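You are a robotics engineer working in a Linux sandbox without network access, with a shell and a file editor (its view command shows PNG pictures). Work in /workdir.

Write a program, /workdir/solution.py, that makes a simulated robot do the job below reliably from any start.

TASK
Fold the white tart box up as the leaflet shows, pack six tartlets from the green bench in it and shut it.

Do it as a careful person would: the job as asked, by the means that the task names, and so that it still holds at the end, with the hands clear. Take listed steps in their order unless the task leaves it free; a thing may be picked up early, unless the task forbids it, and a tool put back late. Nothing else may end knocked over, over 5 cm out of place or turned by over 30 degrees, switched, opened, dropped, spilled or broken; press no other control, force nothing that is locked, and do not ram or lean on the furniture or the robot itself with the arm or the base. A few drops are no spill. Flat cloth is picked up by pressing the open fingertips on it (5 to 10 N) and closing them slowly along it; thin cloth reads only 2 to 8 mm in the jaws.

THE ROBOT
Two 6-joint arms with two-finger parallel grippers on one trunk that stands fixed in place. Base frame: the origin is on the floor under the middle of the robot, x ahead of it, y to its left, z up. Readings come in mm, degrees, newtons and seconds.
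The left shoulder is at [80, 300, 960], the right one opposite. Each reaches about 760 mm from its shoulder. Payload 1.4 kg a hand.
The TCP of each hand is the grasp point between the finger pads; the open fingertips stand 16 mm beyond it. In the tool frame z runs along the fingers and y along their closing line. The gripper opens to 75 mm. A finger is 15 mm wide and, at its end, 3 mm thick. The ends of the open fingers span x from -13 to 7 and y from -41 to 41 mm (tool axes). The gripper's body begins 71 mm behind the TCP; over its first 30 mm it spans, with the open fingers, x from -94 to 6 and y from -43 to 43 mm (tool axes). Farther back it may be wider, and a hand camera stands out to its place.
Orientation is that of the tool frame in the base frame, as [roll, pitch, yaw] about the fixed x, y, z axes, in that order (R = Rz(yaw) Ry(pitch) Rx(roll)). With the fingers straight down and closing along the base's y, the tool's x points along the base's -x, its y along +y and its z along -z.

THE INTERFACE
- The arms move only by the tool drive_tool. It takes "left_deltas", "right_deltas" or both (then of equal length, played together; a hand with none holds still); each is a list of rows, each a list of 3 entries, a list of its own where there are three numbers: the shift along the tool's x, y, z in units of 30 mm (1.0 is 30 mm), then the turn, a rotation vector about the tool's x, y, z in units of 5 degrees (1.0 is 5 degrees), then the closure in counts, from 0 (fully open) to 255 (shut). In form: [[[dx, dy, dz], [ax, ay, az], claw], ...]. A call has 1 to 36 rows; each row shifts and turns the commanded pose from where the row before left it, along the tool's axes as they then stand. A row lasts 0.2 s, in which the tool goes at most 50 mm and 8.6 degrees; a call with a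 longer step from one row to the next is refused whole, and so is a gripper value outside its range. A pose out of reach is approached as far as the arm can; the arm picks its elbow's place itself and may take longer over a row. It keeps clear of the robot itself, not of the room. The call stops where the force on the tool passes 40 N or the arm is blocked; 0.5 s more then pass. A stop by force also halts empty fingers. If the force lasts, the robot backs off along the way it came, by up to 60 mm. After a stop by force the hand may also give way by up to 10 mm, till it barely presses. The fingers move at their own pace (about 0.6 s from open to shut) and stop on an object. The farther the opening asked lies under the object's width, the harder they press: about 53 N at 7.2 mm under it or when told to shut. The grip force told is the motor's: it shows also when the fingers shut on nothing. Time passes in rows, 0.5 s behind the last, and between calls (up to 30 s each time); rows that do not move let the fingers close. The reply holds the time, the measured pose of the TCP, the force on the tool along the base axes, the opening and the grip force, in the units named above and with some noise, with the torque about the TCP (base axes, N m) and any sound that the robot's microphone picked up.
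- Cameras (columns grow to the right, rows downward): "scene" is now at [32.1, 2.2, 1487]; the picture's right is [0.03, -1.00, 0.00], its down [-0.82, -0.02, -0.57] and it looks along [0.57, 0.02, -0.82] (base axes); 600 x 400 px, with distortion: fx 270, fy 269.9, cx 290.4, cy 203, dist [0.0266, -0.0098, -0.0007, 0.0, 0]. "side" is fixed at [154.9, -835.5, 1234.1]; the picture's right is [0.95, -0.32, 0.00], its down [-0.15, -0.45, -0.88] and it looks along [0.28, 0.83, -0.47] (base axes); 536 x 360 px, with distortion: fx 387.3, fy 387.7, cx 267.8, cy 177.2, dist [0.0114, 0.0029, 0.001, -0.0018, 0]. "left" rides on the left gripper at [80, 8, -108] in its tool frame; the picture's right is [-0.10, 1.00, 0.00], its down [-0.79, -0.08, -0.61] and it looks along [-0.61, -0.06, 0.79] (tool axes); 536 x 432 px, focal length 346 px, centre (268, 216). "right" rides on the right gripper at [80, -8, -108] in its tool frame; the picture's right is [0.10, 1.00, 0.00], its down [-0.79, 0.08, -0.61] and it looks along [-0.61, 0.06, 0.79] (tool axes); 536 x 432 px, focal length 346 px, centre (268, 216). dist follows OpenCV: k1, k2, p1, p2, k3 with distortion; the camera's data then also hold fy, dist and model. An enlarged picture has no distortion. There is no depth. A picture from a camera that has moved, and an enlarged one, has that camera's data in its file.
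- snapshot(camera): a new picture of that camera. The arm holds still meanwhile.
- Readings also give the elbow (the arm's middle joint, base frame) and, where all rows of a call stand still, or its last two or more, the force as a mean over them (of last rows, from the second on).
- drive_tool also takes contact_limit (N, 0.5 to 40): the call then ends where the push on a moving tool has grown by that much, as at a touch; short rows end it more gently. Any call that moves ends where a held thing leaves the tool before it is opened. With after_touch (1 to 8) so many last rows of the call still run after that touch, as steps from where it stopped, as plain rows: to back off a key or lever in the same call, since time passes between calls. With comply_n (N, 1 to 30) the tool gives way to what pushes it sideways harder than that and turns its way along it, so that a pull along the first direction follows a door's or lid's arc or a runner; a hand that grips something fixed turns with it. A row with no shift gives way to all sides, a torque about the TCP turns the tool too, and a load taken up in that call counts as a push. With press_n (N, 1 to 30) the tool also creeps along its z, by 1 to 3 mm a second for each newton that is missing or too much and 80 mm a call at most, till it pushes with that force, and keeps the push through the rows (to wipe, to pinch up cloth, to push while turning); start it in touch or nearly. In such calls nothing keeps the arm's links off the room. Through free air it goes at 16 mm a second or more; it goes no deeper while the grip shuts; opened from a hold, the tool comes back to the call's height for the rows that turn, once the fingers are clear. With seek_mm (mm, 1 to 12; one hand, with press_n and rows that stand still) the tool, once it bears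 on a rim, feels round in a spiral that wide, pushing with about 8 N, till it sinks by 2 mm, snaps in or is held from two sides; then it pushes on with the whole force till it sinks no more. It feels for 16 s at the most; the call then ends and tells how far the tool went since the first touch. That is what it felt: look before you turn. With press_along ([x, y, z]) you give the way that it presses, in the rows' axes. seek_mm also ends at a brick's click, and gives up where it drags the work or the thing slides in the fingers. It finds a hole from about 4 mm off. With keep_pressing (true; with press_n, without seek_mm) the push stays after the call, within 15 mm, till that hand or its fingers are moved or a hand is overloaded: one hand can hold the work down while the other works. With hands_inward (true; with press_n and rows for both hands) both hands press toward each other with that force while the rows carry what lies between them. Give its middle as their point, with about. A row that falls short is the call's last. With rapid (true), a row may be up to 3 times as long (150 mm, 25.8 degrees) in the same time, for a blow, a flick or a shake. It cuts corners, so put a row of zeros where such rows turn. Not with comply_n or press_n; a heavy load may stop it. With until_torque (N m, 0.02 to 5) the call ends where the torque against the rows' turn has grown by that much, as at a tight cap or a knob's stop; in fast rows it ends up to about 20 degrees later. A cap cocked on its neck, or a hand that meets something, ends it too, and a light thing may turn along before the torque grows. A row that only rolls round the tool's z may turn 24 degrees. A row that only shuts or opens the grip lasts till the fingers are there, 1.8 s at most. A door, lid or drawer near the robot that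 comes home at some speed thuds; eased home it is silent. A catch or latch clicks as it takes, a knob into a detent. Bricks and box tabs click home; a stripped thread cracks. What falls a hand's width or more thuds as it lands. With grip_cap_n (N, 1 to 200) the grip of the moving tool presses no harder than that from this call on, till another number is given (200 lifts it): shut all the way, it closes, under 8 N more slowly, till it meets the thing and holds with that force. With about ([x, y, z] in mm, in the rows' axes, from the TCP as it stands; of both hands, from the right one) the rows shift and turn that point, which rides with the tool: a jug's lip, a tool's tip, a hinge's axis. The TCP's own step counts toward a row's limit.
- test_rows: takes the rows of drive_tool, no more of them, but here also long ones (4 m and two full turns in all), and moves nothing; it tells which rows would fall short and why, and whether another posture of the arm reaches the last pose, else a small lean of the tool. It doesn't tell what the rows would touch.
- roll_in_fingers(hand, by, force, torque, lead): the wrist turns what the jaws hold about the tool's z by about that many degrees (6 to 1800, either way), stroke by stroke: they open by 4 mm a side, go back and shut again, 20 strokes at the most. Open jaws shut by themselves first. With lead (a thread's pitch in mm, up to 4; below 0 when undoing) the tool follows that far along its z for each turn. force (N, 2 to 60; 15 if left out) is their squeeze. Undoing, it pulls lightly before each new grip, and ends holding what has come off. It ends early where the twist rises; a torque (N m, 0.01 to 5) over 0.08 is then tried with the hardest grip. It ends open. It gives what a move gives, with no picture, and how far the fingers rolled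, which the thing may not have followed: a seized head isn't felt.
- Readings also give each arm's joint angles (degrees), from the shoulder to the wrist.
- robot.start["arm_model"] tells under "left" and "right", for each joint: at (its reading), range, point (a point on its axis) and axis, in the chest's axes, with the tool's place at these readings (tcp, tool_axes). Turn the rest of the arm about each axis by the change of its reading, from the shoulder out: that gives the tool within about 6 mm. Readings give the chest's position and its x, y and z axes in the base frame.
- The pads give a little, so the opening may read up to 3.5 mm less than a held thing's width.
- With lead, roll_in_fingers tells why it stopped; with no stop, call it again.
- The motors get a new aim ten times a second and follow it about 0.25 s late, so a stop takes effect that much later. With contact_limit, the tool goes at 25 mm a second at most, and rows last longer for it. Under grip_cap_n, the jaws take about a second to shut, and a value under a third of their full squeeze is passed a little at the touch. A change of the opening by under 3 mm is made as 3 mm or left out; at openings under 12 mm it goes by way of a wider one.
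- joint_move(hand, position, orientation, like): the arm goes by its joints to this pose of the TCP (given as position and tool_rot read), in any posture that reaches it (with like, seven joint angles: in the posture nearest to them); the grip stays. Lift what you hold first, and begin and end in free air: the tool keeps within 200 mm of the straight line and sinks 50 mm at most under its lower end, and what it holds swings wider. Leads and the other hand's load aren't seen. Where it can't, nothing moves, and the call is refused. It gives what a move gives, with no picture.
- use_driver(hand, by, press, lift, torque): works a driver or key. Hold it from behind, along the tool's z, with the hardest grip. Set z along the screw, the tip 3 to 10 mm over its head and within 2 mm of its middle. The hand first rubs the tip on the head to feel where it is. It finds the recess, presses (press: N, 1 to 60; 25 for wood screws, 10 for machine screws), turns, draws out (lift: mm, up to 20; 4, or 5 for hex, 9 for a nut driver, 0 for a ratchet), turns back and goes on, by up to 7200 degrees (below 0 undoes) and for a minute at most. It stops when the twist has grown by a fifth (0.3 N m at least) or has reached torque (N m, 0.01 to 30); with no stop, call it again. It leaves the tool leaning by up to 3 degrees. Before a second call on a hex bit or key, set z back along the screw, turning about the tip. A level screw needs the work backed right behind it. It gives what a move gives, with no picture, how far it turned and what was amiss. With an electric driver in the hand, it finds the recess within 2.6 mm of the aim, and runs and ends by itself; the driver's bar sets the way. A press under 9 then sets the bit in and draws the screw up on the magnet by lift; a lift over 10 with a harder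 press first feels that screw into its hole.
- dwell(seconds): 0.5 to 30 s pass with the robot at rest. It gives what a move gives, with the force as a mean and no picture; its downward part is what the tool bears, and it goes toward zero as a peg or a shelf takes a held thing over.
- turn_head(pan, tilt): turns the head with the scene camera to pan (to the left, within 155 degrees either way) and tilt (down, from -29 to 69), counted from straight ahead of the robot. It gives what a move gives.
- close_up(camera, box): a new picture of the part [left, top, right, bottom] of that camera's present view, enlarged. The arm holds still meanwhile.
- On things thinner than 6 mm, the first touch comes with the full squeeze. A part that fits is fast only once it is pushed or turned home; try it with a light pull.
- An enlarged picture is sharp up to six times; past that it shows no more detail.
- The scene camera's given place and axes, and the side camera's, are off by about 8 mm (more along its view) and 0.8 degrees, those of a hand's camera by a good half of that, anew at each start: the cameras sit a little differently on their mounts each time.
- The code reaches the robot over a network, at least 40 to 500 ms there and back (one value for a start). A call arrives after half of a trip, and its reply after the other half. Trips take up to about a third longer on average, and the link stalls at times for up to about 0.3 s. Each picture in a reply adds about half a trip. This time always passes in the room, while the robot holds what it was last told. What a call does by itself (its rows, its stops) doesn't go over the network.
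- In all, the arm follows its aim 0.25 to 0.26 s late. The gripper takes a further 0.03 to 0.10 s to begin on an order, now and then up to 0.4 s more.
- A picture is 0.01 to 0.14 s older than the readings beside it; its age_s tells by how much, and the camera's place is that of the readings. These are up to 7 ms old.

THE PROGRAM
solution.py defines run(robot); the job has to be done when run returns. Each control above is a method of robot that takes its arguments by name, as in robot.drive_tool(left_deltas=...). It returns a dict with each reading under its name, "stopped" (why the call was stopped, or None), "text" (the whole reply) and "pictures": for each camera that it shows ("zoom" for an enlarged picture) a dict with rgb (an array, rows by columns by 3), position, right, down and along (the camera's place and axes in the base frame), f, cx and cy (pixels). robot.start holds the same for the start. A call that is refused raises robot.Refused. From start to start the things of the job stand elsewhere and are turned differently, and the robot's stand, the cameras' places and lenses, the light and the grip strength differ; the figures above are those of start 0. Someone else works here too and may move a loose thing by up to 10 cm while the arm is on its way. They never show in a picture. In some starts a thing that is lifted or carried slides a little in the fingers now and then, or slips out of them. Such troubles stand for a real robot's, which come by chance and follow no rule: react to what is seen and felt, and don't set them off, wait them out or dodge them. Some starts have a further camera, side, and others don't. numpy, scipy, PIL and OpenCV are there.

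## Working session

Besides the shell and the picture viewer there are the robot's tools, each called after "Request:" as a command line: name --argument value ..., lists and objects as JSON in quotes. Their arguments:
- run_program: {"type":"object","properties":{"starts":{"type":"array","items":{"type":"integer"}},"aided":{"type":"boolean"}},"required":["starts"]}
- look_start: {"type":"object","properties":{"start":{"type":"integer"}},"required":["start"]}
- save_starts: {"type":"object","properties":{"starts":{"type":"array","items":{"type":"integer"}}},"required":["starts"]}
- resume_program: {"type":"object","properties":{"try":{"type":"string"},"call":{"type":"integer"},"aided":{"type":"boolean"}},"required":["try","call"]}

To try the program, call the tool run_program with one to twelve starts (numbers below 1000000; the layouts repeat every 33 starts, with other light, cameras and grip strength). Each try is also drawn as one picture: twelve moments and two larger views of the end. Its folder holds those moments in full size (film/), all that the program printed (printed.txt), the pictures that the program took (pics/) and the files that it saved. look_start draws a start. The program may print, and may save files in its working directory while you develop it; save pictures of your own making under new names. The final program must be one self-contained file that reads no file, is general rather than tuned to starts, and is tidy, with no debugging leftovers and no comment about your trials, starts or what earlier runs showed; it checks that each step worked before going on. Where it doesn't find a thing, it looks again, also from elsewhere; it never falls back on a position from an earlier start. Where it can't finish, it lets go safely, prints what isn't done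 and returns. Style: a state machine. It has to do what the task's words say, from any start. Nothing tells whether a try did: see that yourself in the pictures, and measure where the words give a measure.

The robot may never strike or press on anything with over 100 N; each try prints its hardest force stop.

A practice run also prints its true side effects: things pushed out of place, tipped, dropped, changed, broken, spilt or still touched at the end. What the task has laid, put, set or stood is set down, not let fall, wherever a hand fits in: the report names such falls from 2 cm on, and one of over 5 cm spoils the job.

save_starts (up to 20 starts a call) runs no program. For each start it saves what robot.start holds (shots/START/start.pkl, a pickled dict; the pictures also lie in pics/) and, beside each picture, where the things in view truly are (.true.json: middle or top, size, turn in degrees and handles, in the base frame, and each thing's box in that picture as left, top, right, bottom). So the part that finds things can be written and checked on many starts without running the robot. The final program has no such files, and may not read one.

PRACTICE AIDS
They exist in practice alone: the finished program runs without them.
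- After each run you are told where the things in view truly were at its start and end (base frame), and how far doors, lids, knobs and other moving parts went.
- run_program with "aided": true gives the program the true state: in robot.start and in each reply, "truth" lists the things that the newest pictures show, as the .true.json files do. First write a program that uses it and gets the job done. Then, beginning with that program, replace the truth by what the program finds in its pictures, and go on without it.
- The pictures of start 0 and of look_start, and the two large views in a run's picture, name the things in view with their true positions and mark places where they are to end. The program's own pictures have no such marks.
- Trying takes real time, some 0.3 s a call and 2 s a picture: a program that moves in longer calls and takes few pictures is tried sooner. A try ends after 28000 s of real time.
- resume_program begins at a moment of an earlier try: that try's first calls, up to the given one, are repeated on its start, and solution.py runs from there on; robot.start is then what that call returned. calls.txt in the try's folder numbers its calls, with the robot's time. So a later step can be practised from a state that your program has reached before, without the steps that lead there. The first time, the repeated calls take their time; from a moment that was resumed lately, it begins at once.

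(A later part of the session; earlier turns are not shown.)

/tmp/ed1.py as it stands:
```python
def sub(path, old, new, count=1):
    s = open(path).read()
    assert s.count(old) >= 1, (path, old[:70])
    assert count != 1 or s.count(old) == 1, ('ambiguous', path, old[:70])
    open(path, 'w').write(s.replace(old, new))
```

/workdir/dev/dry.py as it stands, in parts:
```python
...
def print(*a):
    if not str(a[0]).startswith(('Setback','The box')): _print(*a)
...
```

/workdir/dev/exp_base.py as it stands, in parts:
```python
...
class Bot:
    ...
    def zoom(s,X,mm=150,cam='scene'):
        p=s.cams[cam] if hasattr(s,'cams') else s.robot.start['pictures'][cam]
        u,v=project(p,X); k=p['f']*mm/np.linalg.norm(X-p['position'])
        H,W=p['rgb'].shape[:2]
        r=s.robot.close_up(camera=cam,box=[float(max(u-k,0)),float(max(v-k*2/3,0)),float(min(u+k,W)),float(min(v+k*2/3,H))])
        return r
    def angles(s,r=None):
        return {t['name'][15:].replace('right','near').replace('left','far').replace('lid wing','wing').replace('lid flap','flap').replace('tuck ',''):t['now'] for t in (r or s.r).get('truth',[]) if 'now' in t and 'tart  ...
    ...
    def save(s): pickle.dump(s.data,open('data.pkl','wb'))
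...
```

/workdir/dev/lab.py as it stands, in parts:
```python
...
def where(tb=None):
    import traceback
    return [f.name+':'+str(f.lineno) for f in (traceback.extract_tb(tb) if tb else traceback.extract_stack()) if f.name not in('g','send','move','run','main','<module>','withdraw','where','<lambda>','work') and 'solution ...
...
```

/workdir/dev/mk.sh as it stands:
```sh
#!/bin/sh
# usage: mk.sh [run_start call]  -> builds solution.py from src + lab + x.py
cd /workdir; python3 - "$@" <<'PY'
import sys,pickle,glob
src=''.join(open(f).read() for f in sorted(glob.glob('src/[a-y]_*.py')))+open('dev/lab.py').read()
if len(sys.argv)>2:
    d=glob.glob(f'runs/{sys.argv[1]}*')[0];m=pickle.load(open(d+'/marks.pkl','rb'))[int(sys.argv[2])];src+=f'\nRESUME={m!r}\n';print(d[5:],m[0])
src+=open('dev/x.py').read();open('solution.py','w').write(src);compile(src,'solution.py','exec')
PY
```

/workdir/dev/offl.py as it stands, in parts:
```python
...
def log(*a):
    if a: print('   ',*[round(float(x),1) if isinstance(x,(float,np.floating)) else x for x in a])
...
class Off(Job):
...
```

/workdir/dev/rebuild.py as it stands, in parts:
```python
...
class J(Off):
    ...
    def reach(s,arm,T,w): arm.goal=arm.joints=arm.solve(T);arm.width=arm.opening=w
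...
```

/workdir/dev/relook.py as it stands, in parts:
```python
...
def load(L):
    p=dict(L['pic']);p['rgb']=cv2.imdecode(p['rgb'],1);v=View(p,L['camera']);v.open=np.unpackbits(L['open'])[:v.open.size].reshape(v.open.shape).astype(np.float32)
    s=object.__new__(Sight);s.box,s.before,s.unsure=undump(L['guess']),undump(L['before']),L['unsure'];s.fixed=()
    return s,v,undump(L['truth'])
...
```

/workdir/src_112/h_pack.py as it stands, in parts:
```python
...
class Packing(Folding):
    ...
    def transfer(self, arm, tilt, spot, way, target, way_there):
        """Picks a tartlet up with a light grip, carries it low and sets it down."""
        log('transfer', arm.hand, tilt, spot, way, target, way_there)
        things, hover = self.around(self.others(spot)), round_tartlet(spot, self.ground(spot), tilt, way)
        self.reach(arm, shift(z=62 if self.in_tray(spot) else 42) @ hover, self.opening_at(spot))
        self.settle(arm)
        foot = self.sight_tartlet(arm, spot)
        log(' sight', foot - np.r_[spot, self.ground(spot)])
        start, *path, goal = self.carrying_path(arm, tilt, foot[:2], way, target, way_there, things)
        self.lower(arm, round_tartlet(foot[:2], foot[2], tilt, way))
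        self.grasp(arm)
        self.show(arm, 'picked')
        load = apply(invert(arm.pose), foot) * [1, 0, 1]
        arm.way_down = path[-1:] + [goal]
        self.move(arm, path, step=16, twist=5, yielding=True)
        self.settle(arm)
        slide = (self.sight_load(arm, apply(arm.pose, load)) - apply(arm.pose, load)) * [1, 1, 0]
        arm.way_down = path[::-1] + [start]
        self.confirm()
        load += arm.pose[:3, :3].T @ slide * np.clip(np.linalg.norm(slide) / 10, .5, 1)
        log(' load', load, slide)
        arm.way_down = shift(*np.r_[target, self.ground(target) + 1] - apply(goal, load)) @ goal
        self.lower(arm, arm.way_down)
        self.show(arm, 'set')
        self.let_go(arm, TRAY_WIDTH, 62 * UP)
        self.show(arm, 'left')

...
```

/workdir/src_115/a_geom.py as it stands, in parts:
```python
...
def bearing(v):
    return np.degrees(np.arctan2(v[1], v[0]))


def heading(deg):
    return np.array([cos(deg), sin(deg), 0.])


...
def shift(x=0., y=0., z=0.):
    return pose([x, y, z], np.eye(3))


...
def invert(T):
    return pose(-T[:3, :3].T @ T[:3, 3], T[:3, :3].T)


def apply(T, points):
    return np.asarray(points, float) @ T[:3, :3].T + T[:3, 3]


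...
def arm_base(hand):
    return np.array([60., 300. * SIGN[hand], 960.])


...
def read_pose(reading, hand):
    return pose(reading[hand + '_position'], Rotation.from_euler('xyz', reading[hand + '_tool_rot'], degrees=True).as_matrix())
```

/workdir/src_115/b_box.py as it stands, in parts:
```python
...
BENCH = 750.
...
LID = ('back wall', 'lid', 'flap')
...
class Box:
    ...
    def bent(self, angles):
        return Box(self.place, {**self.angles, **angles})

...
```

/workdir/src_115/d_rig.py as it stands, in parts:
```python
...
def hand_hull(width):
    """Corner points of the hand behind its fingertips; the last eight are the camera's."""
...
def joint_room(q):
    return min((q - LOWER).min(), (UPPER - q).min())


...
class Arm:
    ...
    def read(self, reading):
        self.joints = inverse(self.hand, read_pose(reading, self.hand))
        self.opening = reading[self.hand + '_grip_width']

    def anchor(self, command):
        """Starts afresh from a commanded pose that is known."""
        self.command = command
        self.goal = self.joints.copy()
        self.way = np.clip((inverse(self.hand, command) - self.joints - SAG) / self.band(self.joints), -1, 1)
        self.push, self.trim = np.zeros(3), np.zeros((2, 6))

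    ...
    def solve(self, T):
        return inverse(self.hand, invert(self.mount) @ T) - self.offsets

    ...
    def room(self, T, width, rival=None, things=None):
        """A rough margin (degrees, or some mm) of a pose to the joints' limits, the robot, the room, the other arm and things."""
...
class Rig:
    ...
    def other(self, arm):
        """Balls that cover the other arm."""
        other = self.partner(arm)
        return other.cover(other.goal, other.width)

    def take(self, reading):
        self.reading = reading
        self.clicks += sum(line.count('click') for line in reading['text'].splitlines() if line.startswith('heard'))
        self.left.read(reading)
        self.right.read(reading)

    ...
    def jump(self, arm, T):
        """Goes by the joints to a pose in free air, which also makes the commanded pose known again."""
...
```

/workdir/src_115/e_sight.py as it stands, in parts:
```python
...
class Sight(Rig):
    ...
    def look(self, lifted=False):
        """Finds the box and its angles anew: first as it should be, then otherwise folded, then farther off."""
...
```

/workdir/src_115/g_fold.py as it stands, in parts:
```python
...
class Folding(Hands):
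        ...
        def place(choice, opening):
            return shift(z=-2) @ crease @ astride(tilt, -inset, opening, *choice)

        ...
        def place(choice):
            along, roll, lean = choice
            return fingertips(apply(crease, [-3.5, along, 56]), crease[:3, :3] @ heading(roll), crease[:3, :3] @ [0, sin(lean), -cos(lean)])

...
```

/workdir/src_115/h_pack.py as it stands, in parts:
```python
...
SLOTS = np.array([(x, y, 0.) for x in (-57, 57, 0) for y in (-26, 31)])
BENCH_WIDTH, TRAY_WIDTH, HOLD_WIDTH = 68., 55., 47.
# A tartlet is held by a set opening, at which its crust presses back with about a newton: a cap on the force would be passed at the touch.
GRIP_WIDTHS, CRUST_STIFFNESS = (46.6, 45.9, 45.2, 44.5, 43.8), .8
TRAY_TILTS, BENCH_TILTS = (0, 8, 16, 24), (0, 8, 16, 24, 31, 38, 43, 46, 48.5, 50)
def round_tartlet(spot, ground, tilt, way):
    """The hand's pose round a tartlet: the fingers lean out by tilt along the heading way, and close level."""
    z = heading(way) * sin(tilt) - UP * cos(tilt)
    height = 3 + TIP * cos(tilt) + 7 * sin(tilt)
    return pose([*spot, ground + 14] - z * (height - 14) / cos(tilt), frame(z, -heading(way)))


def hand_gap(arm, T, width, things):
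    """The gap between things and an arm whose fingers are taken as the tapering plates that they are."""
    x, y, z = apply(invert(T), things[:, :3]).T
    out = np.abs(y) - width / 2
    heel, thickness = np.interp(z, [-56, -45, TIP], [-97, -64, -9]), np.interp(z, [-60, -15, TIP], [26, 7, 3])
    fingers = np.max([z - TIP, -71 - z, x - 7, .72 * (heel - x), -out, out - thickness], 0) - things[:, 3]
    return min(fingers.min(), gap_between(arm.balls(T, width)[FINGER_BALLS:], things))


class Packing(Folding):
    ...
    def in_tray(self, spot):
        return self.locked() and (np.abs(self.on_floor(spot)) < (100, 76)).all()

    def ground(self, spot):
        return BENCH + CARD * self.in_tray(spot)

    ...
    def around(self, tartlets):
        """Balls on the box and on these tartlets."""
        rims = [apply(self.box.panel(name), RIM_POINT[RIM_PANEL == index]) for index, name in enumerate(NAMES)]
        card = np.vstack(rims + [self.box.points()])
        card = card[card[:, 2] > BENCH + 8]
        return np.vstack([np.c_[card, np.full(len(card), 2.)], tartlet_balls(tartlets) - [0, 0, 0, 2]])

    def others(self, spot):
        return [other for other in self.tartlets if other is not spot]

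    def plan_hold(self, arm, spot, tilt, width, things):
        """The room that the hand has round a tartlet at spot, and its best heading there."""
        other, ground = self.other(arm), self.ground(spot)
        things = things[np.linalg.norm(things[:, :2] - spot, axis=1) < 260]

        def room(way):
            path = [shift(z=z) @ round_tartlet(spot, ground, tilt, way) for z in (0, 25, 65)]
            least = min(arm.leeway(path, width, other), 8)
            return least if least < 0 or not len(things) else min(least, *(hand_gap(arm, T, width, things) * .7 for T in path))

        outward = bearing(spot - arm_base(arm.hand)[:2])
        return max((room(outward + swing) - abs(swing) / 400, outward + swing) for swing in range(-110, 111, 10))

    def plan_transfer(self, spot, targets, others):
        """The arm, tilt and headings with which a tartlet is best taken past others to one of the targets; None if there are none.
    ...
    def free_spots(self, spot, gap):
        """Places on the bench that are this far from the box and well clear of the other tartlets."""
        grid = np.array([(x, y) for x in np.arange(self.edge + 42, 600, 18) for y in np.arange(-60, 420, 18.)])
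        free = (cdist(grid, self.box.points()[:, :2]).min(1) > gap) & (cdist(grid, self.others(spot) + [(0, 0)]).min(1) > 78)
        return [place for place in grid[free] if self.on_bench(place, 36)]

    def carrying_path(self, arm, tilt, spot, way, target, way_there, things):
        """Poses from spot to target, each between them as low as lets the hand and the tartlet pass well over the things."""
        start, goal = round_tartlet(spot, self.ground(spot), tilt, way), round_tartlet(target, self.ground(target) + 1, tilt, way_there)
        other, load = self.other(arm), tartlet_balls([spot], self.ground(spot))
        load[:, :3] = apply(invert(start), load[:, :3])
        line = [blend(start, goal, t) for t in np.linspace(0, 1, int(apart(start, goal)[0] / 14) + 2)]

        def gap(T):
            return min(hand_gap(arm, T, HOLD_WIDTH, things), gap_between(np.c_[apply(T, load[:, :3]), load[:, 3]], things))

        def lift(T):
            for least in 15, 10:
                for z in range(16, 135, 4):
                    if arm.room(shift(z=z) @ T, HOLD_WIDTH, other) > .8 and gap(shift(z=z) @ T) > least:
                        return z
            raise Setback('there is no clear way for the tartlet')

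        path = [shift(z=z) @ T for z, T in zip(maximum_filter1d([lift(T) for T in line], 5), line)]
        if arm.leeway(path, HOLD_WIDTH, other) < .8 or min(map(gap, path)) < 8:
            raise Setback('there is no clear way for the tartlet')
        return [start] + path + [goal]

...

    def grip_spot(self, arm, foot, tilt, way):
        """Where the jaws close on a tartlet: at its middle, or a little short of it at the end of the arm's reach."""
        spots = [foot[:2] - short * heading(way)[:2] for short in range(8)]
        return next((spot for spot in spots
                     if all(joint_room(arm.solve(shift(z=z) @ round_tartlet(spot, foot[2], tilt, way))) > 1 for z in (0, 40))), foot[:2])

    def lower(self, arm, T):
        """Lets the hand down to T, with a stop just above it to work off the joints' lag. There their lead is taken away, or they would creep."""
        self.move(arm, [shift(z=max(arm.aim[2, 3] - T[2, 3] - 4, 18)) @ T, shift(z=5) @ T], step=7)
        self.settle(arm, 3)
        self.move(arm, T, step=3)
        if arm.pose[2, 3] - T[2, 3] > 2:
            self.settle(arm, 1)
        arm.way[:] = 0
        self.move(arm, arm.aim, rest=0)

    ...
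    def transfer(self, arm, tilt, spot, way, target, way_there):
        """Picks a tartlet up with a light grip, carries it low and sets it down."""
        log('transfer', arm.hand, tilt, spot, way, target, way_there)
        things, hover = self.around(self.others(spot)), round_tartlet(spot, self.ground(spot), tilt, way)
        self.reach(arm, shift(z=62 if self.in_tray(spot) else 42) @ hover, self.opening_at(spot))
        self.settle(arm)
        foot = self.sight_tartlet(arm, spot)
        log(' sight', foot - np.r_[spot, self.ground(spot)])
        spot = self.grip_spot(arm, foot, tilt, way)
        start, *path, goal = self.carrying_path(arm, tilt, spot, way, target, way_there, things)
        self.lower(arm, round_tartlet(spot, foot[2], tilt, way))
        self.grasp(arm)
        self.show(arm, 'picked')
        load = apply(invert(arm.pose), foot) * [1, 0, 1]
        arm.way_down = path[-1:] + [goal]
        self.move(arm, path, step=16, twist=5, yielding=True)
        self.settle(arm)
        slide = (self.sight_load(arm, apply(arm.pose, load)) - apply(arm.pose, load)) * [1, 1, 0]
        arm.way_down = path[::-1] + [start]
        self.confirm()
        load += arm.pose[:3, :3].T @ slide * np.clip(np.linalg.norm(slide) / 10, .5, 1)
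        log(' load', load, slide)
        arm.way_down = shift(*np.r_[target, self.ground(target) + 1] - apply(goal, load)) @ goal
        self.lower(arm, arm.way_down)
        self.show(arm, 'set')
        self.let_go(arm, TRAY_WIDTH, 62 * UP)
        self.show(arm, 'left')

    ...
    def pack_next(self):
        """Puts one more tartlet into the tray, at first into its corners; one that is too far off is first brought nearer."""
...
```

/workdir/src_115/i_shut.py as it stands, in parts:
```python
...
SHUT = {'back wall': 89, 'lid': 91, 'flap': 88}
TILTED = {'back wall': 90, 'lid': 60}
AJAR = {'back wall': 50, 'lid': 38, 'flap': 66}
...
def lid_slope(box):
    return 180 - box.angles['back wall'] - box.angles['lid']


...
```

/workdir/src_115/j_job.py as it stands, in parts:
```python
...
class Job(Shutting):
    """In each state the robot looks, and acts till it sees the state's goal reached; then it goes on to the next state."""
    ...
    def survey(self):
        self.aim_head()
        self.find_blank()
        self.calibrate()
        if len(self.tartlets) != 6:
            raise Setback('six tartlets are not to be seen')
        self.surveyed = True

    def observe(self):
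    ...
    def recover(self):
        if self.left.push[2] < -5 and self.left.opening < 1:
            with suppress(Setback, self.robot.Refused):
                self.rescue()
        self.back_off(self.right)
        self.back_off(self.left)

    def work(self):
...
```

```bash
cd /workdir; python3 - <<'E'
exec(open('/tmp/ed1.py').read())
s=open('src/h_pack.py').read()
a=s.index('    def grip_spot(');b=s.index('    def lower(')
s=s[:a]+s[b:];open('src/h_pack.py','w').write(s)
sub('src/h_pack.py','''def hand_gap(arm, T, width, things):
''','''def within_reach(arm, spot, ground, tilt, way, most):
    """The hand's pose round a tartlet; at the end of the arm's reach, it stays up to most short of the middle."""
    poses = (round_tartlet(spot - short * heading(way)[:2], ground, tilt, way) for short in range(most + 1))
    return next((T for T in poses if all(joint_room(arm.solve(shift(z=z) @ T)) > 1.1 for z in (0, HOVER))), round_tartlet(spot, ground, tilt, way))


def hand_gap(arm, T, width, things):
''')
sub('src/h_pack.py','''BENCH_WIDTH, TRAY_WIDTH, HOLD_WIDTH = 68., 55., 47.
''','''BENCH_WIDTH, TRAY_WIDTH, HOLD_WIDTH = 68., 55., 47.
HOVER, MOST_SHORT = 42, 10
''')
sub('src/h_pack.py','''            path = [shift(z=z) @ round_tartlet(spot, ground, tilt, way) for z in (0, 25, 65)]
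''','''            T = within_reach(arm, spot, ground, tilt, way, MOST_SHORT) if stretched else round_tartlet(spot, ground, tilt, way)
            path = [shift(z=z) @ T for z in (0, 25, HOVER if stretched else 65)]
''')
sub('src/h_pack.py','''        other, ground = self.other(arm), self.ground(spot)
''','''        other, ground, stretched = self.other(arm), self.ground(spot), tilt == BENCH_TILTS[-1]
''')
sub('src/h_pack.py','''        start, goal = round_tartlet(spot, self.ground(spot), tilt, way), round_tartlet(target, self.ground(target) + 1, tilt, way_there)
''','''        start = within_reach(arm, spot, self.ground(spot), tilt, way, MOST_SHORT)
        goal = round_tartlet(target, self.ground(target) + 1, tilt, way_there)
''')
sub('src/h_pack.py','''self.around(self.others(spot)), round_tartlet(spot, self.ground(spot), tilt, way)
        self.reach(arm, shift(z=62 if self.in_tray(spot) else 42) @ hover''','''self.around(self.others(spot)), within_reach(arm, spot, self.ground(spot), tilt, way, MOST_SHORT)
        self.reach(arm, shift(z=62 if self.in_tray(spot) else HOVER) @ hover''')
sub('src/h_pack.py','''        spot = self.grip_spot(arm, foot, tilt, way)
        start, *path, goal = self.carrying_path(arm, tilt, spot, way, target, way_there, things)
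        self.lower(arm, round_tartlet(spot, foot[2], tilt, way))
''','''        start, *path, goal = self.carrying_path(arm, tilt, foot[:2], way, target, way_there, things)
        self.lower(arm, within_reach(arm, foot[:2], foot[2], tilt, way, MOST_SHORT))
''')
E
cat > /tmp/t1.py <<'E'
exec(open('/workdir/dev/offl.py').read())
np.set_printoptions(precision=1)
s=Off('115_start53',-1)
s.transfer=lambda arm,*p:print(arm.hand,p,(within_reach(arm,p[1],BENCH,p[0],p[2],10)[:2,3]-round_tartlet(p[1],BENCH,p[0],p[2])[:2,3]))
far=s.tartlets[0]
for dx in -8,-4,0,3,6,9:
    s.tartlets[0]=far+[dx,0];t=time.time()
    try: s.pack_next()
    except Setback as e: print(dx,e)
    print('  ',dx,round(time.time()-t,1))
E
python3 /tmp/t1.py
cat > dev/x.py <<'E'
class X(Lab,Job):
    def main(s):
        while True:
            try: s.observe();s.survey();s.observe();break
            except Setback as e: log('SB',e)
        for n in range(7):
            try:
                todo=[t for t in s.tartlets if t[0]>470 and t[1]<100]
                if not todo: return log('DONE')
                spot=min(todo,key=lambda t:t[0])
                free=[p for p in s.free_spots(spot,80) if p[0]<440 and p[1]>150]
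                free.sort(key=lambda p:abs(np.linalg.norm(p-arm_base('left')[:2])-(260 if spot[0]>660 else 330))+p[1]/9*(1 if spot[0]>660 else -1))
                plan=s.plan_transfer(spot,free[:30:5],s.others(spot))
                if not plan: log('NOPLAN',spot);s.mishaps+=1;s.observe();continue
                s.transfer(*plan);s.observe();s.mishaps=0
            except Setback as e:
                log('SB',e,where(e.__traceback__));s.mishaps+=1;s.recover();s.observe()
E
sh dev/mk.sh
```

```text
left (48.5, array([682.5,   7.2]), np.float64(-25.18770642910652), array([348.,  12.]), np.float64(-45.0)) [0. 0.]
   -8 2.3
left (50, array([686.5,   7.2]), np.float64(-25.046662229377663), array([348.,  12.]), np.float64(-45.0)) [0. 0.]
   -4 2.3
left (50, array([690.5,   7.2]), np.float64(-24.90708854620711), array([348.,  12.]), np.float64(-45.0)) [0. 0.]
   0 2.2
left (50, array([693.5,   7.2]), np.float64(-24.80336051483489), array([348.,  12.]), np.float64(-45.0)) [-1.8  0.8]
   3 2.1
left (50, array([696.5,   7.2]), np.float64(-24.70043886379736), array([348.,  12.]), np.float64(-45.0)) [-4.5  2.1]
   6 2.1
left (50, array([699.5,   7.2]), np.float64(-24.59831488284775), array([348.,  12.]), np.float64(-45.0)) [-7.3  3.3]
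   9 1.9
```

Request:
run_program --starts '[20,53,86,119]' --aided true

```text
start 20: the program ran to its end; ended at 419 s after 245 calls; force stops 0; side effects: none; picture: runs/116_start20/film.png
truly, at the start (base frame, mm): white tart box middle [458.0, -296.0, 751.0], turned -178.0 degrees; tartlet middle [408.0, -56.0, 760.0], turned -93.0 degrees; white tart box inside top [458.0, -298.0, 753.0], turned -178.0 degrees; tartlet middle [490.0, 55.0, 760.0], turned 30.0 degrees; tartlet middle [698.0, 8.0, 760.0], turned 101.0 degrees; tartlet middle [614.0, -30.0, 760.0], turned 68.0 degrees; tartlet middle [402.0, 28.0, 760.0], turned -18.0 degrees; tartlet middle [480.0, -27.0, 760.0], turned -6.0 degrees; white tart box right front ear middle [327.0, -195.0, 751.0], turned to -0.0 degrees (shut 90.0, open 0.0); white tart box right side middle [330.0, -300.0, 751.0], turned to 0.0 degrees (shut 90.0, open 0.0); white tart box wall top middle [455.0, -165.0, 751.0], turned to -0.0 degrees (shut 90.0, open 0.0); white tart box front wall middle [455.0, -192.0, 751.0], turned to -0.0 degrees (shut 90.0, open 0.0); white tart box inner wall middle [454.0, -137.0, 751.0], turned to -0.0 degrees (shut 90.0, open 0.0); white tart box right back ear middle [333.0, -403.0, 751.0], turned to 0.0 degrees (shut 90.0, open 0.0); white tart box back wall middle [461.0, -400.0, 751.0], turned to -0.0 degrees (shut 90.0, open 0.0); white tart box left front ear middle [584.0, -188.0, 751.0], turned to -0.0 degrees (shut 90.0, open 0.0)
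truly, at the end (base frame, mm): white tart box middle [458.0, -296.0, 751.0], turned -178.0 degrees; tartlet middle [393.0, 223.0, 760.0], turned 48.0 degrees; white tart box inside top [458.0, -298.0, 753.0], turned -178.0 degrees; tartlet middle [334.0, 151.0, 760.0], turned 100.0 degrees; tartlet middle [452.0, 148.0, 760.0], turned 103.0 degrees; tartlet middle [408.0, -56.0, 760.0], turned -93.0 degrees; tartlet middle [402.0, 28.0, 760.0], turned -18.0 degrees; tartlet middle [480.0, -27.0, 760.0], turned -6.0 degrees; white tart box right lid wing middle [346.0, -505.0, 751.0], turned to 0.0 degrees (shut 90.0, open 0.0); white tart box right back ear middle [333.0, -403.0, 751.0], turned to 0.0 degrees (shut 90.0, open 0.0); blue cooling block middle [325.0, 645.0, 785.0], turned 0.0 degrees; white tart box right side middle [330.0, -300.0, 751.0], turned to 0.0 degrees (shut 90.0, open 0.0); white tart box lid middle [464.0, -498.0, 751.0], turned to 0.0 degrees (shut 90.0, open 0.0); white tart box back wall middle [461.0, -400.0, 751.0], turned to -0.0 degrees (shut 90.0, open 0.0); white tart box lid flap middle [467.0, -592.0, 751.0], turned to 0.0 degrees (shut 90.0, open 0.0); white carrier base middle [120.0, 750.0, 805.0], turned 0.0 degrees
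truly, parts that move: white tart box right front ear turns from 90 (shut) to 0 (open) degrees: -0 at the start, -0 to -0 on the way, -0 at the end; white tart box right side turns from 90 (shut) to 0 (open) degrees: 0 at the start, 0 to 0 on the way, 0 at the end; white tart box wall top turns from 90 (shut) to 0 (open) degrees: -0 at the start, -0 to -0 on the way, -0 at the end; white tart box front wall turns from 90 (shut) to 0 (open) degrees: -0 at the start, -0 to -0 on the way, -0 at the end; white tart box inner wall turns from 90 (shut) to 0 (open) degrees: -0 at the start, -0 to -0 on the way, -0 at the end; white tart box right back ear turns from 90 (shut) to 0 (open) degrees: 0 at the start, 0 to 0 on the way, 0 at the end; white tart box back wall turns from 90 (shut) to 0 (open) degrees: -0 at the start, -0 to -0 on the way, -0 at the end; white tart box left front ear turns from 90 (shut) to 0 (open) degrees: -0 at the start, -0 to -0 on the way, -0 at the end

start 53: the program ran to its end; ended at 328 s after 242 calls; force stops 0; side effects: none; picture: runs/116_start53/film.png
truly, at the start (base frame, mm): white tart box middle [458.0, -296.0, 751.0], turned -178.0 degrees; tartlet middle [408.0, -56.0, 760.0], turned -93.0 degrees; white tart box inside top [458.0, -298.0, 753.0], turned -178.0 degrees; tartlet middle [490.0, 55.0, 760.0], turned 30.0 degrees; tartlet middle [698.0, 8.0, 760.0], turned 101.0 degrees; tartlet middle [614.0, -30.0, 760.0], turned 68.0 degrees; tartlet middle [402.0, 28.0, 760.0], turned -18.0 degrees; tartlet middle [480.0, -27.0, 760.0], turned -6.0 degrees; white tart box right front ear middle [327.0, -195.0, 751.0], turned to -0.0 degrees (shut 90.0, open 0.0); white tart box right side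 middle [330.0, -300.0, 751.0], turned to 0.0 degrees (shut 90.0, open 0.0); white tart box front wall middle [455.0, -192.0, 751.0], turned to -0.0 degrees (shut 90.0, open 0.0); white tart box wall top middle [455.0, -165.0, 751.0], turned to -0.0 degrees (shut 90.0, open 0.0); white tart box inner wall middle [454.0, -137.0, 751.0], turned to -0.0 degrees (shut 90.0, open 0.0); white tart box right back ear middle [333.0, -403.0, 751.0], turned to 0.0 degrees (shut 90.0, open 0.0); white tart box back wall middle [461.0, -400.0, 751.0], turned to -0.0 degrees (shut 90.0, open 0.0); white tart box left front ear middle [584.0, -188.0, 751.0], turned to -0.0 degrees (shut 90.0, open 0.0)
truly, at the end (base frame, mm): white tart box middle [458.0, -296.0, 751.0], turned -178.0 degrees; tartlet middle [393.0, 244.0, 760.0], turned 133.0 degrees; white tart box inside top [458.0, -298.0, 753.0], turned -178.0 degrees; tartlet middle [355.0, 153.0, 760.0], turned -27.0 degrees; tartlet middle [442.0, 170.0, 760.0], turned 92.0 degrees; tartlet middle [408.0, -56.0, 760.0], turned -93.0 degrees; tartlet middle [402.0, 28.0, 760.0], turned -18.0 degrees; tartlet middle [698.0, 8.0, 760.0], turned 101.0 degrees; white tart box right lid wing middle [346.0, -505.0, 751.0], turned to 0.0 degrees (shut 90.0, open 0.0); white tart box right back ear middle [333.0, -403.0, 751.0], turned to 0.0 degrees (shut 90.0, open 0.0); blue cooling block middle [325.0, 645.0, 785.0], turned 0.0 degrees; white tart box right side middle [330.0, -300.0, 751.0], turned to 0.0 degrees (shut 90.0, open 0.0); white tart box lid middle [464.0, -498.0, 751.0], turned to 0.0 degrees (shut 90.0, open 0.0); white tart box back wall middle [461.0, -400.0, 751.0], turned to -0.0 degrees (shut 90.0,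 open 0.0); white tart box lid flap middle [467.0, -592.0, 751.0], turned to 0.0 degrees (shut 90.0, open 0.0); white tart box right front ear middle [327.0, -195.0, 751.0], turned to -0.0 degrees (shut 90.0, open 0.0)
truly, parts that move: white tart box right front ear turns from 90 (shut) to 0 (open) degrees: -0 at the start, -0 to -0 on the way, -0 at the end; white tart box right side turns from 90 (shut) to 0 (open) degrees: 0 at the start, 0 to 0 on the way, 0 at the end; white tart box front wall turns from 90 (shut) to 0 (open) degrees: -0 at the start, -0 to -0 on the way, -0 at the end; white tart box wall top turns from 90 (shut) to 0 (open) degrees: -0 at the start, -0 to -0 on the way, -0 at the end; white tart box inner wall turns from 90 (shut) to 0 (open) degrees: -0 at the start, -0 to -0 on the way, -0 at the end; white tart box right back ear turns from 90 (shut) to 0 (open) degrees: 0 at the start, 0 to 0 on the way, 0 at the end; white tart box back wall turns from 90 (shut) to 0 (open) degrees: -0 at the start, -0 to -0 on the way, -0 at the end; white tart box left front ear turns from 90 (shut) to 0 (open) degrees: -0 at the start, -0 to -0 on the way, -0 at the end

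start 86: the program ran to its end; ended at 328 s after 239 calls; force stops 0; side effects: none; picture: runs/116_start86/film.png
truly, at the start (base frame, mm): white tart box middle [458.0, -296.0, 751.0], turned -178.0 degrees; tartlet middle [408.0, -56.0, 760.0], turned -93.0 degrees; white tart box inside top [458.0, -298.0, 753.0], turned -178.0 degrees; tartlet middle [490.0, 55.0, 760.0], turned 30.0 degrees; tartlet middle [698.0, 8.0, 760.0], turned 101.0 degrees; tartlet middle [614.0, -30.0, 760.0], turned 68.0 degrees; tartlet middle [402.0, 28.0, 760.0], turned -18.0 degrees; tartlet middle [480.0, -27.0, 760.0], turned -6.0 degrees; white tart box right front ear middle [327.0, -195.0, 751.0], turned to -0.0 degrees (shut 90.0, open 0.0); white tart box right side middle [330.0, -300.0, 751.0], turned to 0.0 degrees (shut 90.0, open 0.0); white tart box front wall middle [455.0, -192.0, 751.0], turned to -0.0 degrees (shut 90.0, open 0.0); white tart box wall top middle [455.0, -165.0, 751.0], turned to -0.0 degrees (shut 90.0, open 0.0); white tart box right back ear middle [333.0, -403.0, 751.0], turned to 0.0 degrees (shut 90.0, open 0.0); white tart box inner wall middle [454.0, -137.0, 751.0], turned to -0.0 degrees (shut 90.0, open 0.0); blue cooling block middle [325.0, 645.0, 785.0], turned 0.0 degrees; white tart box back wall middle [461.0, -400.0, 751.0], turned to -0.0 degrees (shut 90.0, open 0.0)
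truly, at the end (base frame, mm): white tart box middle [458.0, -296.0, 751.0], turned -178.0 degrees; tartlet middle [395.0, 238.0, 760.0], turned -88.0 degrees; white tart box inside top [458.0, -298.0, 753.0], turned -178.0 degrees; tartlet middle [360.0, 148.0, 760.0], turned -27.0 degrees; tartlet middle [446.0, 164.0, 760.0], turned 91.0 degrees; tartlet middle [408.0, -56.0, 760.0], turned -93.0 degrees; tartlet middle [402.0, 28.0, 760.0], turned -18.0 degrees; tartlet middle [698.0, 8.0, 760.0], turned 101.0 degrees; white tart box right lid wing middle [346.0, -505.0, 751.0], turned to 0.0 degrees (shut 90.0, open 0.0); white tart box right back ear middle [333.0, -403.0, 751.0], turned to 0.0 degrees (shut 90.0, open 0.0); blue cooling block middle [325.0, 645.0, 785.0], turned 0.0 degrees; white tart box right side middle [330.0, -300.0, 751.0], turned to 0.0 degrees (shut 90.0, open 0.0); white tart box lid middle [464.0, -498.0, 751.0], turned to 0.0 degrees (shut 90.0, open 0.0); white tart box back wall middle [461.0, -400.0, 751.0], turned to -0.0 degrees (shut 90.0, open 0.0); white tart box lid flap middle [467.0, -592.0, 751.0], turned to 0.0 degrees (shut 90.0, open 0.0); white carrier base middle [120.0, 750.0, 805.0], turned 0.0 degrees
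truly, parts that move: white tart box right front ear turns from 90 (shut) to 0 (open) degrees: -0 at the start, -0 to -0 on the way, -0 at the end; white tart box right side turns from 90 (shut) to 0 (open) degrees: 0 at the start, 0 to 0 on the way, 0 at the end; white tart box front wall turns from 90 (shut) to 0 (open) degrees: -0 at the start, -0 to -0 on the way, -0 at the end; white tart box wall top turns from 90 (shut) to 0 (open) degrees: -0 at the start, -0 to -0 on the way, -0 at the end; white tart box right back ear turns from 90 (shut) to 0 (open) degrees: 0 at the start, 0 to 0 on the way, 0 at the end; white tart box inner wall turns from 90 (shut) to 0 (open) degrees: -0 at the start, -0 to -0 on the way, -0 at the end; white tart box back wall turns from 90 (shut) to 0 (open) degrees: -0 at the start, -0 to -0 on the way, -0 at the end; white tart box right lid wing turns from 90 (shut) to 0 (open) degrees: 0 at the start, 0 to 0 on the way, 0 at the end

start 119: the program ran to its end; ended at 330 s after 213 calls; force stops 0; side effects: none; picture: runs/116_start119/film.png
truly, at the start (base frame, mm): white tart box middle [458.0, -296.0, 751.0], turned -178.0 degrees; tartlet middle [408.0, -56.0, 760.0], turned -93.0 degrees; white tart box inside top [458.0, -298.0, 753.0], turned -178.0 degrees; tartlet middle [490.0, 55.0, 760.0], turned 30.0 degrees; tartlet middle [698.0, 8.0, 760.0], turned 101.0 degrees; tartlet middle [614.0, -30.0, 760.0], turned 68.0 degrees; tartlet middle [402.0, 28.0, 760.0], turned -18.0 degrees; tartlet middle [480.0, -27.0, 760.0], turned -6.0 degrees; white tart box right side middle [330.0, -300.0, 751.0], turned to 0.0 degrees (shut 90.0, open 0.0); white tart box right front ear middle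 [327.0, -195.0, 751.0], turned to -0.0 degrees (shut 90.0, open 0.0); white tart box right back ear middle [333.0, -403.0, 751.0], turned to 0.0 degrees (shut 90.0, open 0.0); white tart box front wall middle [455.0, -192.0, 751.0], turned to -0.0 degrees (shut 90.0, open 0.0); white tart box back wall middle [461.0, -400.0, 751.0], turned to -0.0 degrees (shut 90.0, open 0.0); white tart box wall top middle [455.0, -165.0, 751.0], turned to -0.0 degrees (shut 90.0, open 0.0); white tart box inner wall middle [454.0, -137.0, 751.0], turned to -0.0 degrees (shut 90.0, open 0.0); white tart box right lid wing middle [346.0, -505.0, 751.0], turned to 0.0 degrees (shut 90.0, open 0.0)
truly, at the end (base frame, mm): white tart box middle [458.0, -296.0, 751.0], turned -178.0 degrees; tartlet middle [400.0, 257.0, 760.0], turned 137.0 degrees; white tart box inside top [458.0, -298.0, 753.0], turned -178.0 degrees; tartlet middle [380.0, 166.0, 760.0], turned 37.0 degrees; tartlet middle [698.0, 8.0, 760.0], turned 101.0 degrees; tartlet middle [614.0, -30.0, 760.0], turned 68.0 degrees; tartlet middle [402.0, 28.0, 760.0], turned -18.0 degrees; tartlet middle [408.0, -56.0, 760.0], turned -93.0 degrees; white tart box right lid wing middle [346.0, -505.0, 751.0], turned to 0.0 degrees (shut 90.0, open 0.0); white tart box right back ear middle [333.0, -403.0, 751.0], turned to 0.0 degrees (shut 90.0, open 0.0); blue cooling block middle [325.0, 645.0, 785.0], turned 0.0 degrees; white tart box right side middle [330.0, -300.0, 751.0], turned to 0.0 degrees (shut 90.0, open 0.0); white tart box lid middle [464.0, -498.0, 751.0], turned to 0.0 degrees (shut 90.0, open 0.0); white tart box back wall middle [461.0, -400.0, 751.0], turned to -0.0 degrees (shut 90.0, open 0.0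); white tart box lid flap middle [467.0, -592.0, 751.0], turned to 0.0 degrees (shut 90.0, open 0.0); green top plate middle [325.0, 795.0, 760.0], turned 0.0 degrees
truly, parts that move: white tart box right side turns from 90 (shut) to 0 (open) degrees: 0 at the start, 0 to 0 on the way, 0 at the end; white tart box right front ear turns from 90 (shut) to 0 (open) degrees: -0 at the start, -0 to -0 on the way, -0 at the end; white tart box right back ear turns from 90 (shut) to 0 (open) degrees: 0 at the start, 0 to 0 on the way, 0 at the end; white tart box front wall turns from 90 (shut) to 0 (open) degrees: -0 at the start, -0 to -0 on the way, -0 at the end; white tart box back wall turns from 90 (shut) to 0 (open) degrees: -0 at the start, -0 to -0 on the way, -0 at the end; white tart box wall top turns from 90 (shut) to 0 (open) degrees: -0 at the start, -0 to -0 on the way, -0 at the end; white tart box inner wall turns from 90 (shut) to 0 (open) degrees: -0 at the start, -0 to -0 on the way, -0 at the end; white tart box right lid wing turns from 90 (shut) to 0 (open) degrees: 0 at the start, 0 to 0 on the way, 0 at the end
```

```bash
cd /workdir; for s in 20 53 86 119; do echo == $s; sed 's/  */ /g; s/\[ /[/g' runs/116_start$s/log.txt | grep -E "^transfer|NOPLAN|SB|DONE|FAIL|picked|> set|sight" | tail -7 | cut -c1-150; done
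cat > /tmp/t1.py <<'E'
exec(open('/workdir/dev/offl.py').read())
np.set_printoptions(precision=1)
s=Off('115_start53',-1);arm=s.left;spot=s.tartlets[0]
for tilt in 48.5,50:
  T=round_tartlet(spot,BENCH,tilt,-25);print(tilt,arm.room(T,68),arm.room(T,47),(apply(T,hand_hull(68))[:,2].min()-BENCH),s.plan_hold(arm,spot,tilt,68,s.around([])))
print(hand_hull(68)[np.argsort(apply(T,hand_hull(68))[:,2])[:6]])
E
python3 /tmp/t1.py
```

```text
== 20
 > picked tart-tcp [5.6 -0.1 -12.6] in box [-165. -261. 10.] tilt 0.0 err [-0.8 0.9 0.1] w 45.4 g 1.1
 > set tart-tcp [9.4 2.6 -12.3] in box [108. -451. 10.] tilt 0.0 err [0.2 0.2 1.3] w 45.4 g 1.5
transfer left 50 [684. 10.8] -24.9 [434. 156.] -21.1
 sight [4.7 2.9 1. ]
 > picked tart-tcp [9.2 0.4 -10.6] in box [-253. -296. 10.] tilt 0.0 err [-0.2 -0.4 1. ] w 45.1 g 0.8
 > set tart-tcp [14.2 1.3 -9.1] in box [-9. -444. 13.] tilt 1.0 err [1.9 -0.7 1.5] w 45.1 g 0.9
DONE
== 53
 sight [7.3 1.2 3.5]
 > picked tart-tcp [0.5 -1.4 -15.4] in box [-166. -259. 10.] tilt 0.0 err [1.3 0.2 2. ] w 45.2 g 1.2
 > set tart-tcp [1.7 -2.9 -16.6] in box [-0. -466. 10.] tilt 0.0 err [2. -0.3 3.7] w 45.2 g 1.6
NOPLAN [689.9 6.9]
NOPLAN [689.8 6.9]
NOPLAN [689.8 6.9]
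NOPLAN [689.8 6.9]
== 86
 sight [7.1 2.1 3.2]
 > picked tart-tcp [-1.7 -4.2 -16.4] in box [-166. -257. 10.] tilt 0.0 err [2.3 -0.1 3.3] w 46.2 g 1.0
 > set tart-tcp [-0.8 -4.8 -16.6] in box [-4. -460. 10.] tilt 0.0 err [2. 0.2 2.4] w 46.2 g 0.3
NOPLAN [688.6 14.4]
NOPLAN [688.5 14.4]
NOPLAN [688.6 14.4]
NOPLAN [688.5 14.3]
== 119
 > picked tart-tcp [8.4 1.5 -10.1] in box [-45. -351. 10.] tilt 0.0 err [-2. -0.6 -0. ] w 45.6 g 1.0
 > set tart-tcp [11.5 3. -10.2] in box [62. -464. 12.] tilt 1.0 err [1.2 -0.1 1.5] w 45.6 g 0.6
NOPLAN [608.4 -23.9]
NOPLAN [608.5 -23.9]
NOPLAN [608.5 -23.9]
NOPLAN [608.5 -23.9]
NOPLAN [608.5 -23.9]
48.5 -4.8092094704116235 -4.8092094704116235 5.082754519068999 (np.float64(-4.80856134529731), np.float64(-24.90708854620711))
50 1.3377211514730902 1.3377211514730902 1.4254423029461805 (np.float64(1.3377211514730902), np.float64(-24.90708854620711))
[[  98.  -24.  -90.]
 [  98.   24.  -90.]
 [  98.  -24. -126.]
 [  98.   24. -126.]
 [  62.  -24.  -90.]
 [  62.   24.  -90.]]
```

```bash
cd /workdir; cat > dev/x.py <<'E'
class X(Lab,Job):
    def main(s):
        s.take(s.robot.start)
        for a in s.left,s.right:
            a.width=a.opening;a.anchor(read_pose(s.reading,a.hand));a.adrift=True;s.jump(a,a.aim)
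        s.look()
        if s.robot.B is not None: s.G=s.box.place@invert(s.robot.B)
        s.patience=2
        s.work()
E
cp dev/x.py dev/x_rebuilt.py; sh dev/mk.sh 115_start137 967
```

```text
115_start137 967
```

Request:
resume_program --try "115_start137" --call 967 --aided true

```text
start 137: the program ran to its end; ended at 1738 s after 70 calls; force stops 0; side effects: none; picture: runs/117_start137/film.png
truly, at the start (base frame, mm): white tart box middle [403.0, -221.0, 751.0], turned -167.0 degrees; tartlet middle [299.0, 14.0, 760.0], turned -63.0 degrees; white tart box inside top [404.0, -222.0, 753.0], turned -167.0 degrees; tartlet middle [409.0, 150.0, 760.0], turned 35.0 degrees; tartlet middle [420.0, 21.0, 760.0], turned -13.0 degrees; tartlet middle [513.0, 25.0, 760.0], turned 80.0 degrees; tartlet middle [320.0, 112.0, 760.0], turned -67.0 degrees; tartlet middle [596.0, 35.0, 760.0], turned 140.0 degrees; white tart box right front ear middle [255.0, -146.0, 751.0], turned to -0.0 degrees (shut 90.0, open 0.0); white tart box front wall middle [381.0, -119.0, 751.0], turned to -0.0 degrees (shut 90.0, open 0.0); white tart box wall top middle [374.0, -92.0, 751.0], turned to -0.0 degrees (shut 90.0, open 0.0); white tart box inner wall middle [369.0, -65.0, 751.0], turned to -0.0 degrees (shut 90.0, open 0.0); white tart box right side middle [278.0, -249.0, 751.0], turned to 0.0 degrees (shut 90.0, open 0.0); white tart box left front ear middle [506.0, -90.0, 751.0], turned to -0.0 degrees (shut 90.0, open 0.0); white tart box right back ear middle [300.0, -349.0, 751.0], turned to 0.0 degrees (shut 90.0, open 0.0); white tart box back wall middle [426.0, -322.0, 751.0], turned to -0.0 degrees (shut 90.0, open 0.0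)
truly, at the end (base frame, mm): white tart box middle [402.0, -129.0, 751.0], turned 172.0 degrees; tartlet middle [410.0, -104.0, 763.0], turned 170.0 degrees; white tart box inside top [402.0, -131.0, 753.0], turned 172.0 degrees; tartlet middle [467.0, -114.0, 763.0], turned 115.0 degrees; tartlet middle [401.0, -163.0, 763.0], turned -116.0 degrees; tartlet middle [344.0, -155.0, 763.0], turned -119.0 degrees; tartlet middle [456.0, -170.0, 763.0], turned -47.0 degrees; tartlet middle [351.0, -97.0, 763.0], turned -46.0 degrees; blue cooling block middle [275.0, 695.0, 785.0], turned 0.0 degrees; white tart box right back ear middle [316.0, -194.0, 776.0], turned to 89.4 degrees (shut 90.0, open 0.0); white tart box back wall middle [391.0, -208.0, 776.0], turned to 87.5 degrees (shut 90.0, open 0.0); forked post middle [320.0, -830.0, 793.0], turned -90.0 degrees; white tart box left back ear middle [467.0, -215.0, 776.0], turned to 89.5 degrees (shut 90.0, open 0.0); white carrier base middle [70.0, 800.0, 805.0], turned 0.0 degrees; white tart box right lid wing middle [303.0, -119.0, 781.0], turned to 91.5 degrees (shut 90.0, open 0.0); green top plate middle [275.0, 845.0, 760.0], turned 0.0 degrees
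truly, parts that move: white tart box right front ear turns from 90 (shut) to 0 (open) degrees: -0 at the start, -12 to 149.7 on the way, 89.6 at the end; white tart box front wall turns from 90 (shut) to 0 (open) degrees: -0 at the start, -2.1 to 90.7 on the way, 89.6 at the end; white tart box wall top turns from 90 (shut) to 0 (open) degrees: -0 at the start, -0.4 to 81.6 on the way, 75.6 at the end; white tart box inner wall turns from 90 (shut) to 0 (open) degrees: -0 at the start, -0 to 127.9 on the way, 103.3 at the end; white tart box right side turns from 90 (shut) to 0 (open) degrees: 0 at the start, 0 to 141.8 on the way, 89.5 at the end; white tart box left front ear turns from 90 (shut) to 0 (open) degrees: -0 at the start, -22.4 to 148.9 on the way, 89.6 at the end; white tart box right back ear turns from 90 (shut) to 0 (open) degrees: 0 at the start, -12.2 to 153.6 on the way, 89.4 at the end; white tart box back wall turns from 90 (shut) to 0 (open) degrees: -0 at the start, -0.8 to 90.6 on the way, 87.5 at the end
The box is folded, packed and shut.
```

```bash
cd /workdir; sed 's/  */ /g; s/\[ /[/g; s/\.\([] ]\)/\1/g' runs/117_start137/log.txt | cut -c1-220; for f in runs/11[14]_start*/log.txt; do sed 's/  */ /g; s/\[ /[/g' $f | grep "> tuck" | grep -o "err \[[^]]*\] F \[[^]]*\]" | tr '\n' ' '; done; sed -n '/^def sprung/,/^def /p' src/*.py | head -8
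```

```text
 look970 0.38 [402 -130] 172 e [0 -4 -0] fw=89(0) wt=82(0) iw=96(0) ns=89(0) nfe=90(0) fs=91(0) ffe=90(0) fbe=89(0)
shut (0, 12, 1)
 conf973 0.38 [402 -130] 172 e [0 0 -0] fbe=89(0)
 > over r tips [-2 39 72] [-2 78 32] err [-3 1 1] F [-1 2 7] w 55.1 g 2 box[403 -126] y172 t0 l=60 bw=90
 look991 0.34 [404 -130] 172 e [0 -0 0] bw=89(90) l=63(60) f=66(68)
@991 lid t=1673/46
 > under l tips [-1 -59 88] [-1 -32 114] err [0 -4 -4] F [8 -9 1] w 37.2 g 1 box[402 -125] y172 t0 
 > tuck l tips [0 -62 56] [1 -41 78] err [1 3 2] F [-1 -3 5] w 30.4 g 1 box[402 -130] y172 t0 
 > turned l tips [-0 -65 54] [0 -41 72] err [1 2 -2] F [9 -8 1] w 30.4 g 0 box[402 -130] y172 t0 
 > turned l tips [-0 -65 58] [-0 -40 71] err [0 2 2] F [9 -8 2] w 28.1 g 3 box[402 -130] y172 t0 
 > turned l tips [-1 -68 61] [-1 -32 70] err [-0 12 3] F [9 -8 0] w 37.2 g 0 box[402 -130] y172 t0 
 > near l tips [-5 -86 60] [-5 -42 64] err [-4 7 4] F [-4 4 3] w 44.1 g 1 box[402 -129] y172 t0 
 > pressed l tips [-2 -94 50] [-2 -50 52] err [-1 -0 -1] F [4 -1 3] w 44.1 g 0 box[402 -129] y172 t0 
 look1036 0.38 [402 -133] 172 e [-0 -0 -0] bw=86(88) l=96(93) f=91(87)
@1037 shutting the box t=1734/150
err [2. 1. -1.] F [0. -3. 4.] err [-3. 2. 1.] F [2. -2. 4.] err [6. 5. 2.] F [1. -3. 5.] err [1. 2. 2.] F [-2. -3. 4.] err [2. 4. 2.] F [3. -2. 4.] err [-2. 1. 0.] F [1. -4. 4.] err [-2. 3. 2.] F [-1. 0. 4.] err [4. 4. 2.] F [-1. -3. 5.] err [0. 4. 2.] F [-1. -0. 4.] err [-1. 3. 1.] F [-1. -1. 4.] err [2. 4. 2.] F [2. -3. 4.] def sprung(angle):
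    """Where a crease comes to rest that was folded this far."""
    return max(0.6 * (angle - 14), 0)


# ------------------------------------------------------------------ seeing the box

NAMES = list(PANELS)
```

```bash
cd /workdir; cat > /tmp/t2.py <<'E'
exec(open('/workdir/dev/offl.py').read())
from PIL import Image
def pic(f):
    d=json.load(open(f[:-3]+'json'));d={k:np.array(v) if isinstance(v,list) else v for k,v in d.items()};d['rgb']=np.array(Image.open(f).convert('RGB'));return d
def zs(run):
    D=f'/workdir/runs/{run}/'
    fs=sorted(glob.glob(D+'pics/*zoom.png'),key=lambda f:int(os.path.basename(f).split('_')[0]))
    cu=[int(c[0]) for c in map(str.split,open(D+'calls.txt')) if c[-1]=='close_up'];return dict(zip(cu[-len(fs):],fs))
Z=zs('115_start137');Z2=zs('117_start137');print(list(Z2))
s=Off('117_start137',991);s.report=lambda *a:None
class R(Fake):
    def close_up(r,**k): return {'pictures':{'zoom':pic(r.f)}}
s.robot=R();base=s.box
def fit(c,prior,before=None):
    s.robot.f=Z[c];s.box,s.before,s.unsure=prior,before,LID;Job.look(s);print(c,s.box.place[:2,3],round(bearing(s.box.place[:,0])),[round(s.box.angles[n]) for n in LID],'slope',round(lid_slope(s.box)));return s.box
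fit(988,base.bent(TILTED))
b=fit(1033,base.bent(SHUT),base.bent(AJAR));b=b.bent(TILTED)
for c in 1059,1062,1065,1068: b=fit(c,b)
b=fit(1119,b.bent(SHUT),b.bent(AJAR));b=b.bent(TILTED)
for c in 1145,1148,1151,1155: b=fit(c,b)
a=[Image.open(f).resize((760,570)).point(lambda v:min(255,int(v*1.3))) for f in (Z[988],list(Z2.values())[-3])]
m=Image.new('RGB',(1520,570));m.paste(a[0],(0,0));m.paste(a[1],(760,0));m.save('/workdir/m.png')
E
python3 /tmp/t2.py; sed -n '988,1033p' runs/115_start137/calls.txt | awk '{printf "%s ",$2}'
```

```text
[967, 970, 973, 991, 1036, 1037]
988 [ 404. -130.] 172 [89, 64, 65] slope 27
1033 [ 402. -145.] 170 [54, 54, 53] slope 72
1059 [ 417. -135.] 172 [76, 58, 70] slope 46
1062 [ 418. -134.] 172 [78, 58, 68] slope 44
1065 [ 417. -135.] 172 [81, 60, 49] slope 39
1068 [ 416. -135.] 172 [83, 64, 40] slope 33
1119 [ 414. -137.] 171 [53, 48, 102] slope 79
1145 [ 426. -130.] 173 [83, 57, 53] slope 40
1148 [ 426. -130.] 173 [83, 57, 35] slope 40
1151 [ 424. -131.] 173 [86, 82, 30] slope 12
1155 [ 423. -131.] 173 [85, 78, 31] slope 17
1671.0 1672.8 1674.3 1675.3 1676.6 1677.9 1678.9 1680.0 1681.0 1682.1 1683.2 1684.2 1685.3 1686.4 1687.9 1688.1 1689.0 1689.1 1690.0 1690.1 1691.0 1691.1 1692.0 1692.1 1693.1 1693.3 1694.1 1694.3 1695.2 1695.3 1696.4 1696.5 1697.6 1697.7 1698.8 1698.9 1700.0 1701.7 1702.9 1705.0 1706.3 1706.5 1708.9 1709.1 1713.2 1713.4 
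```

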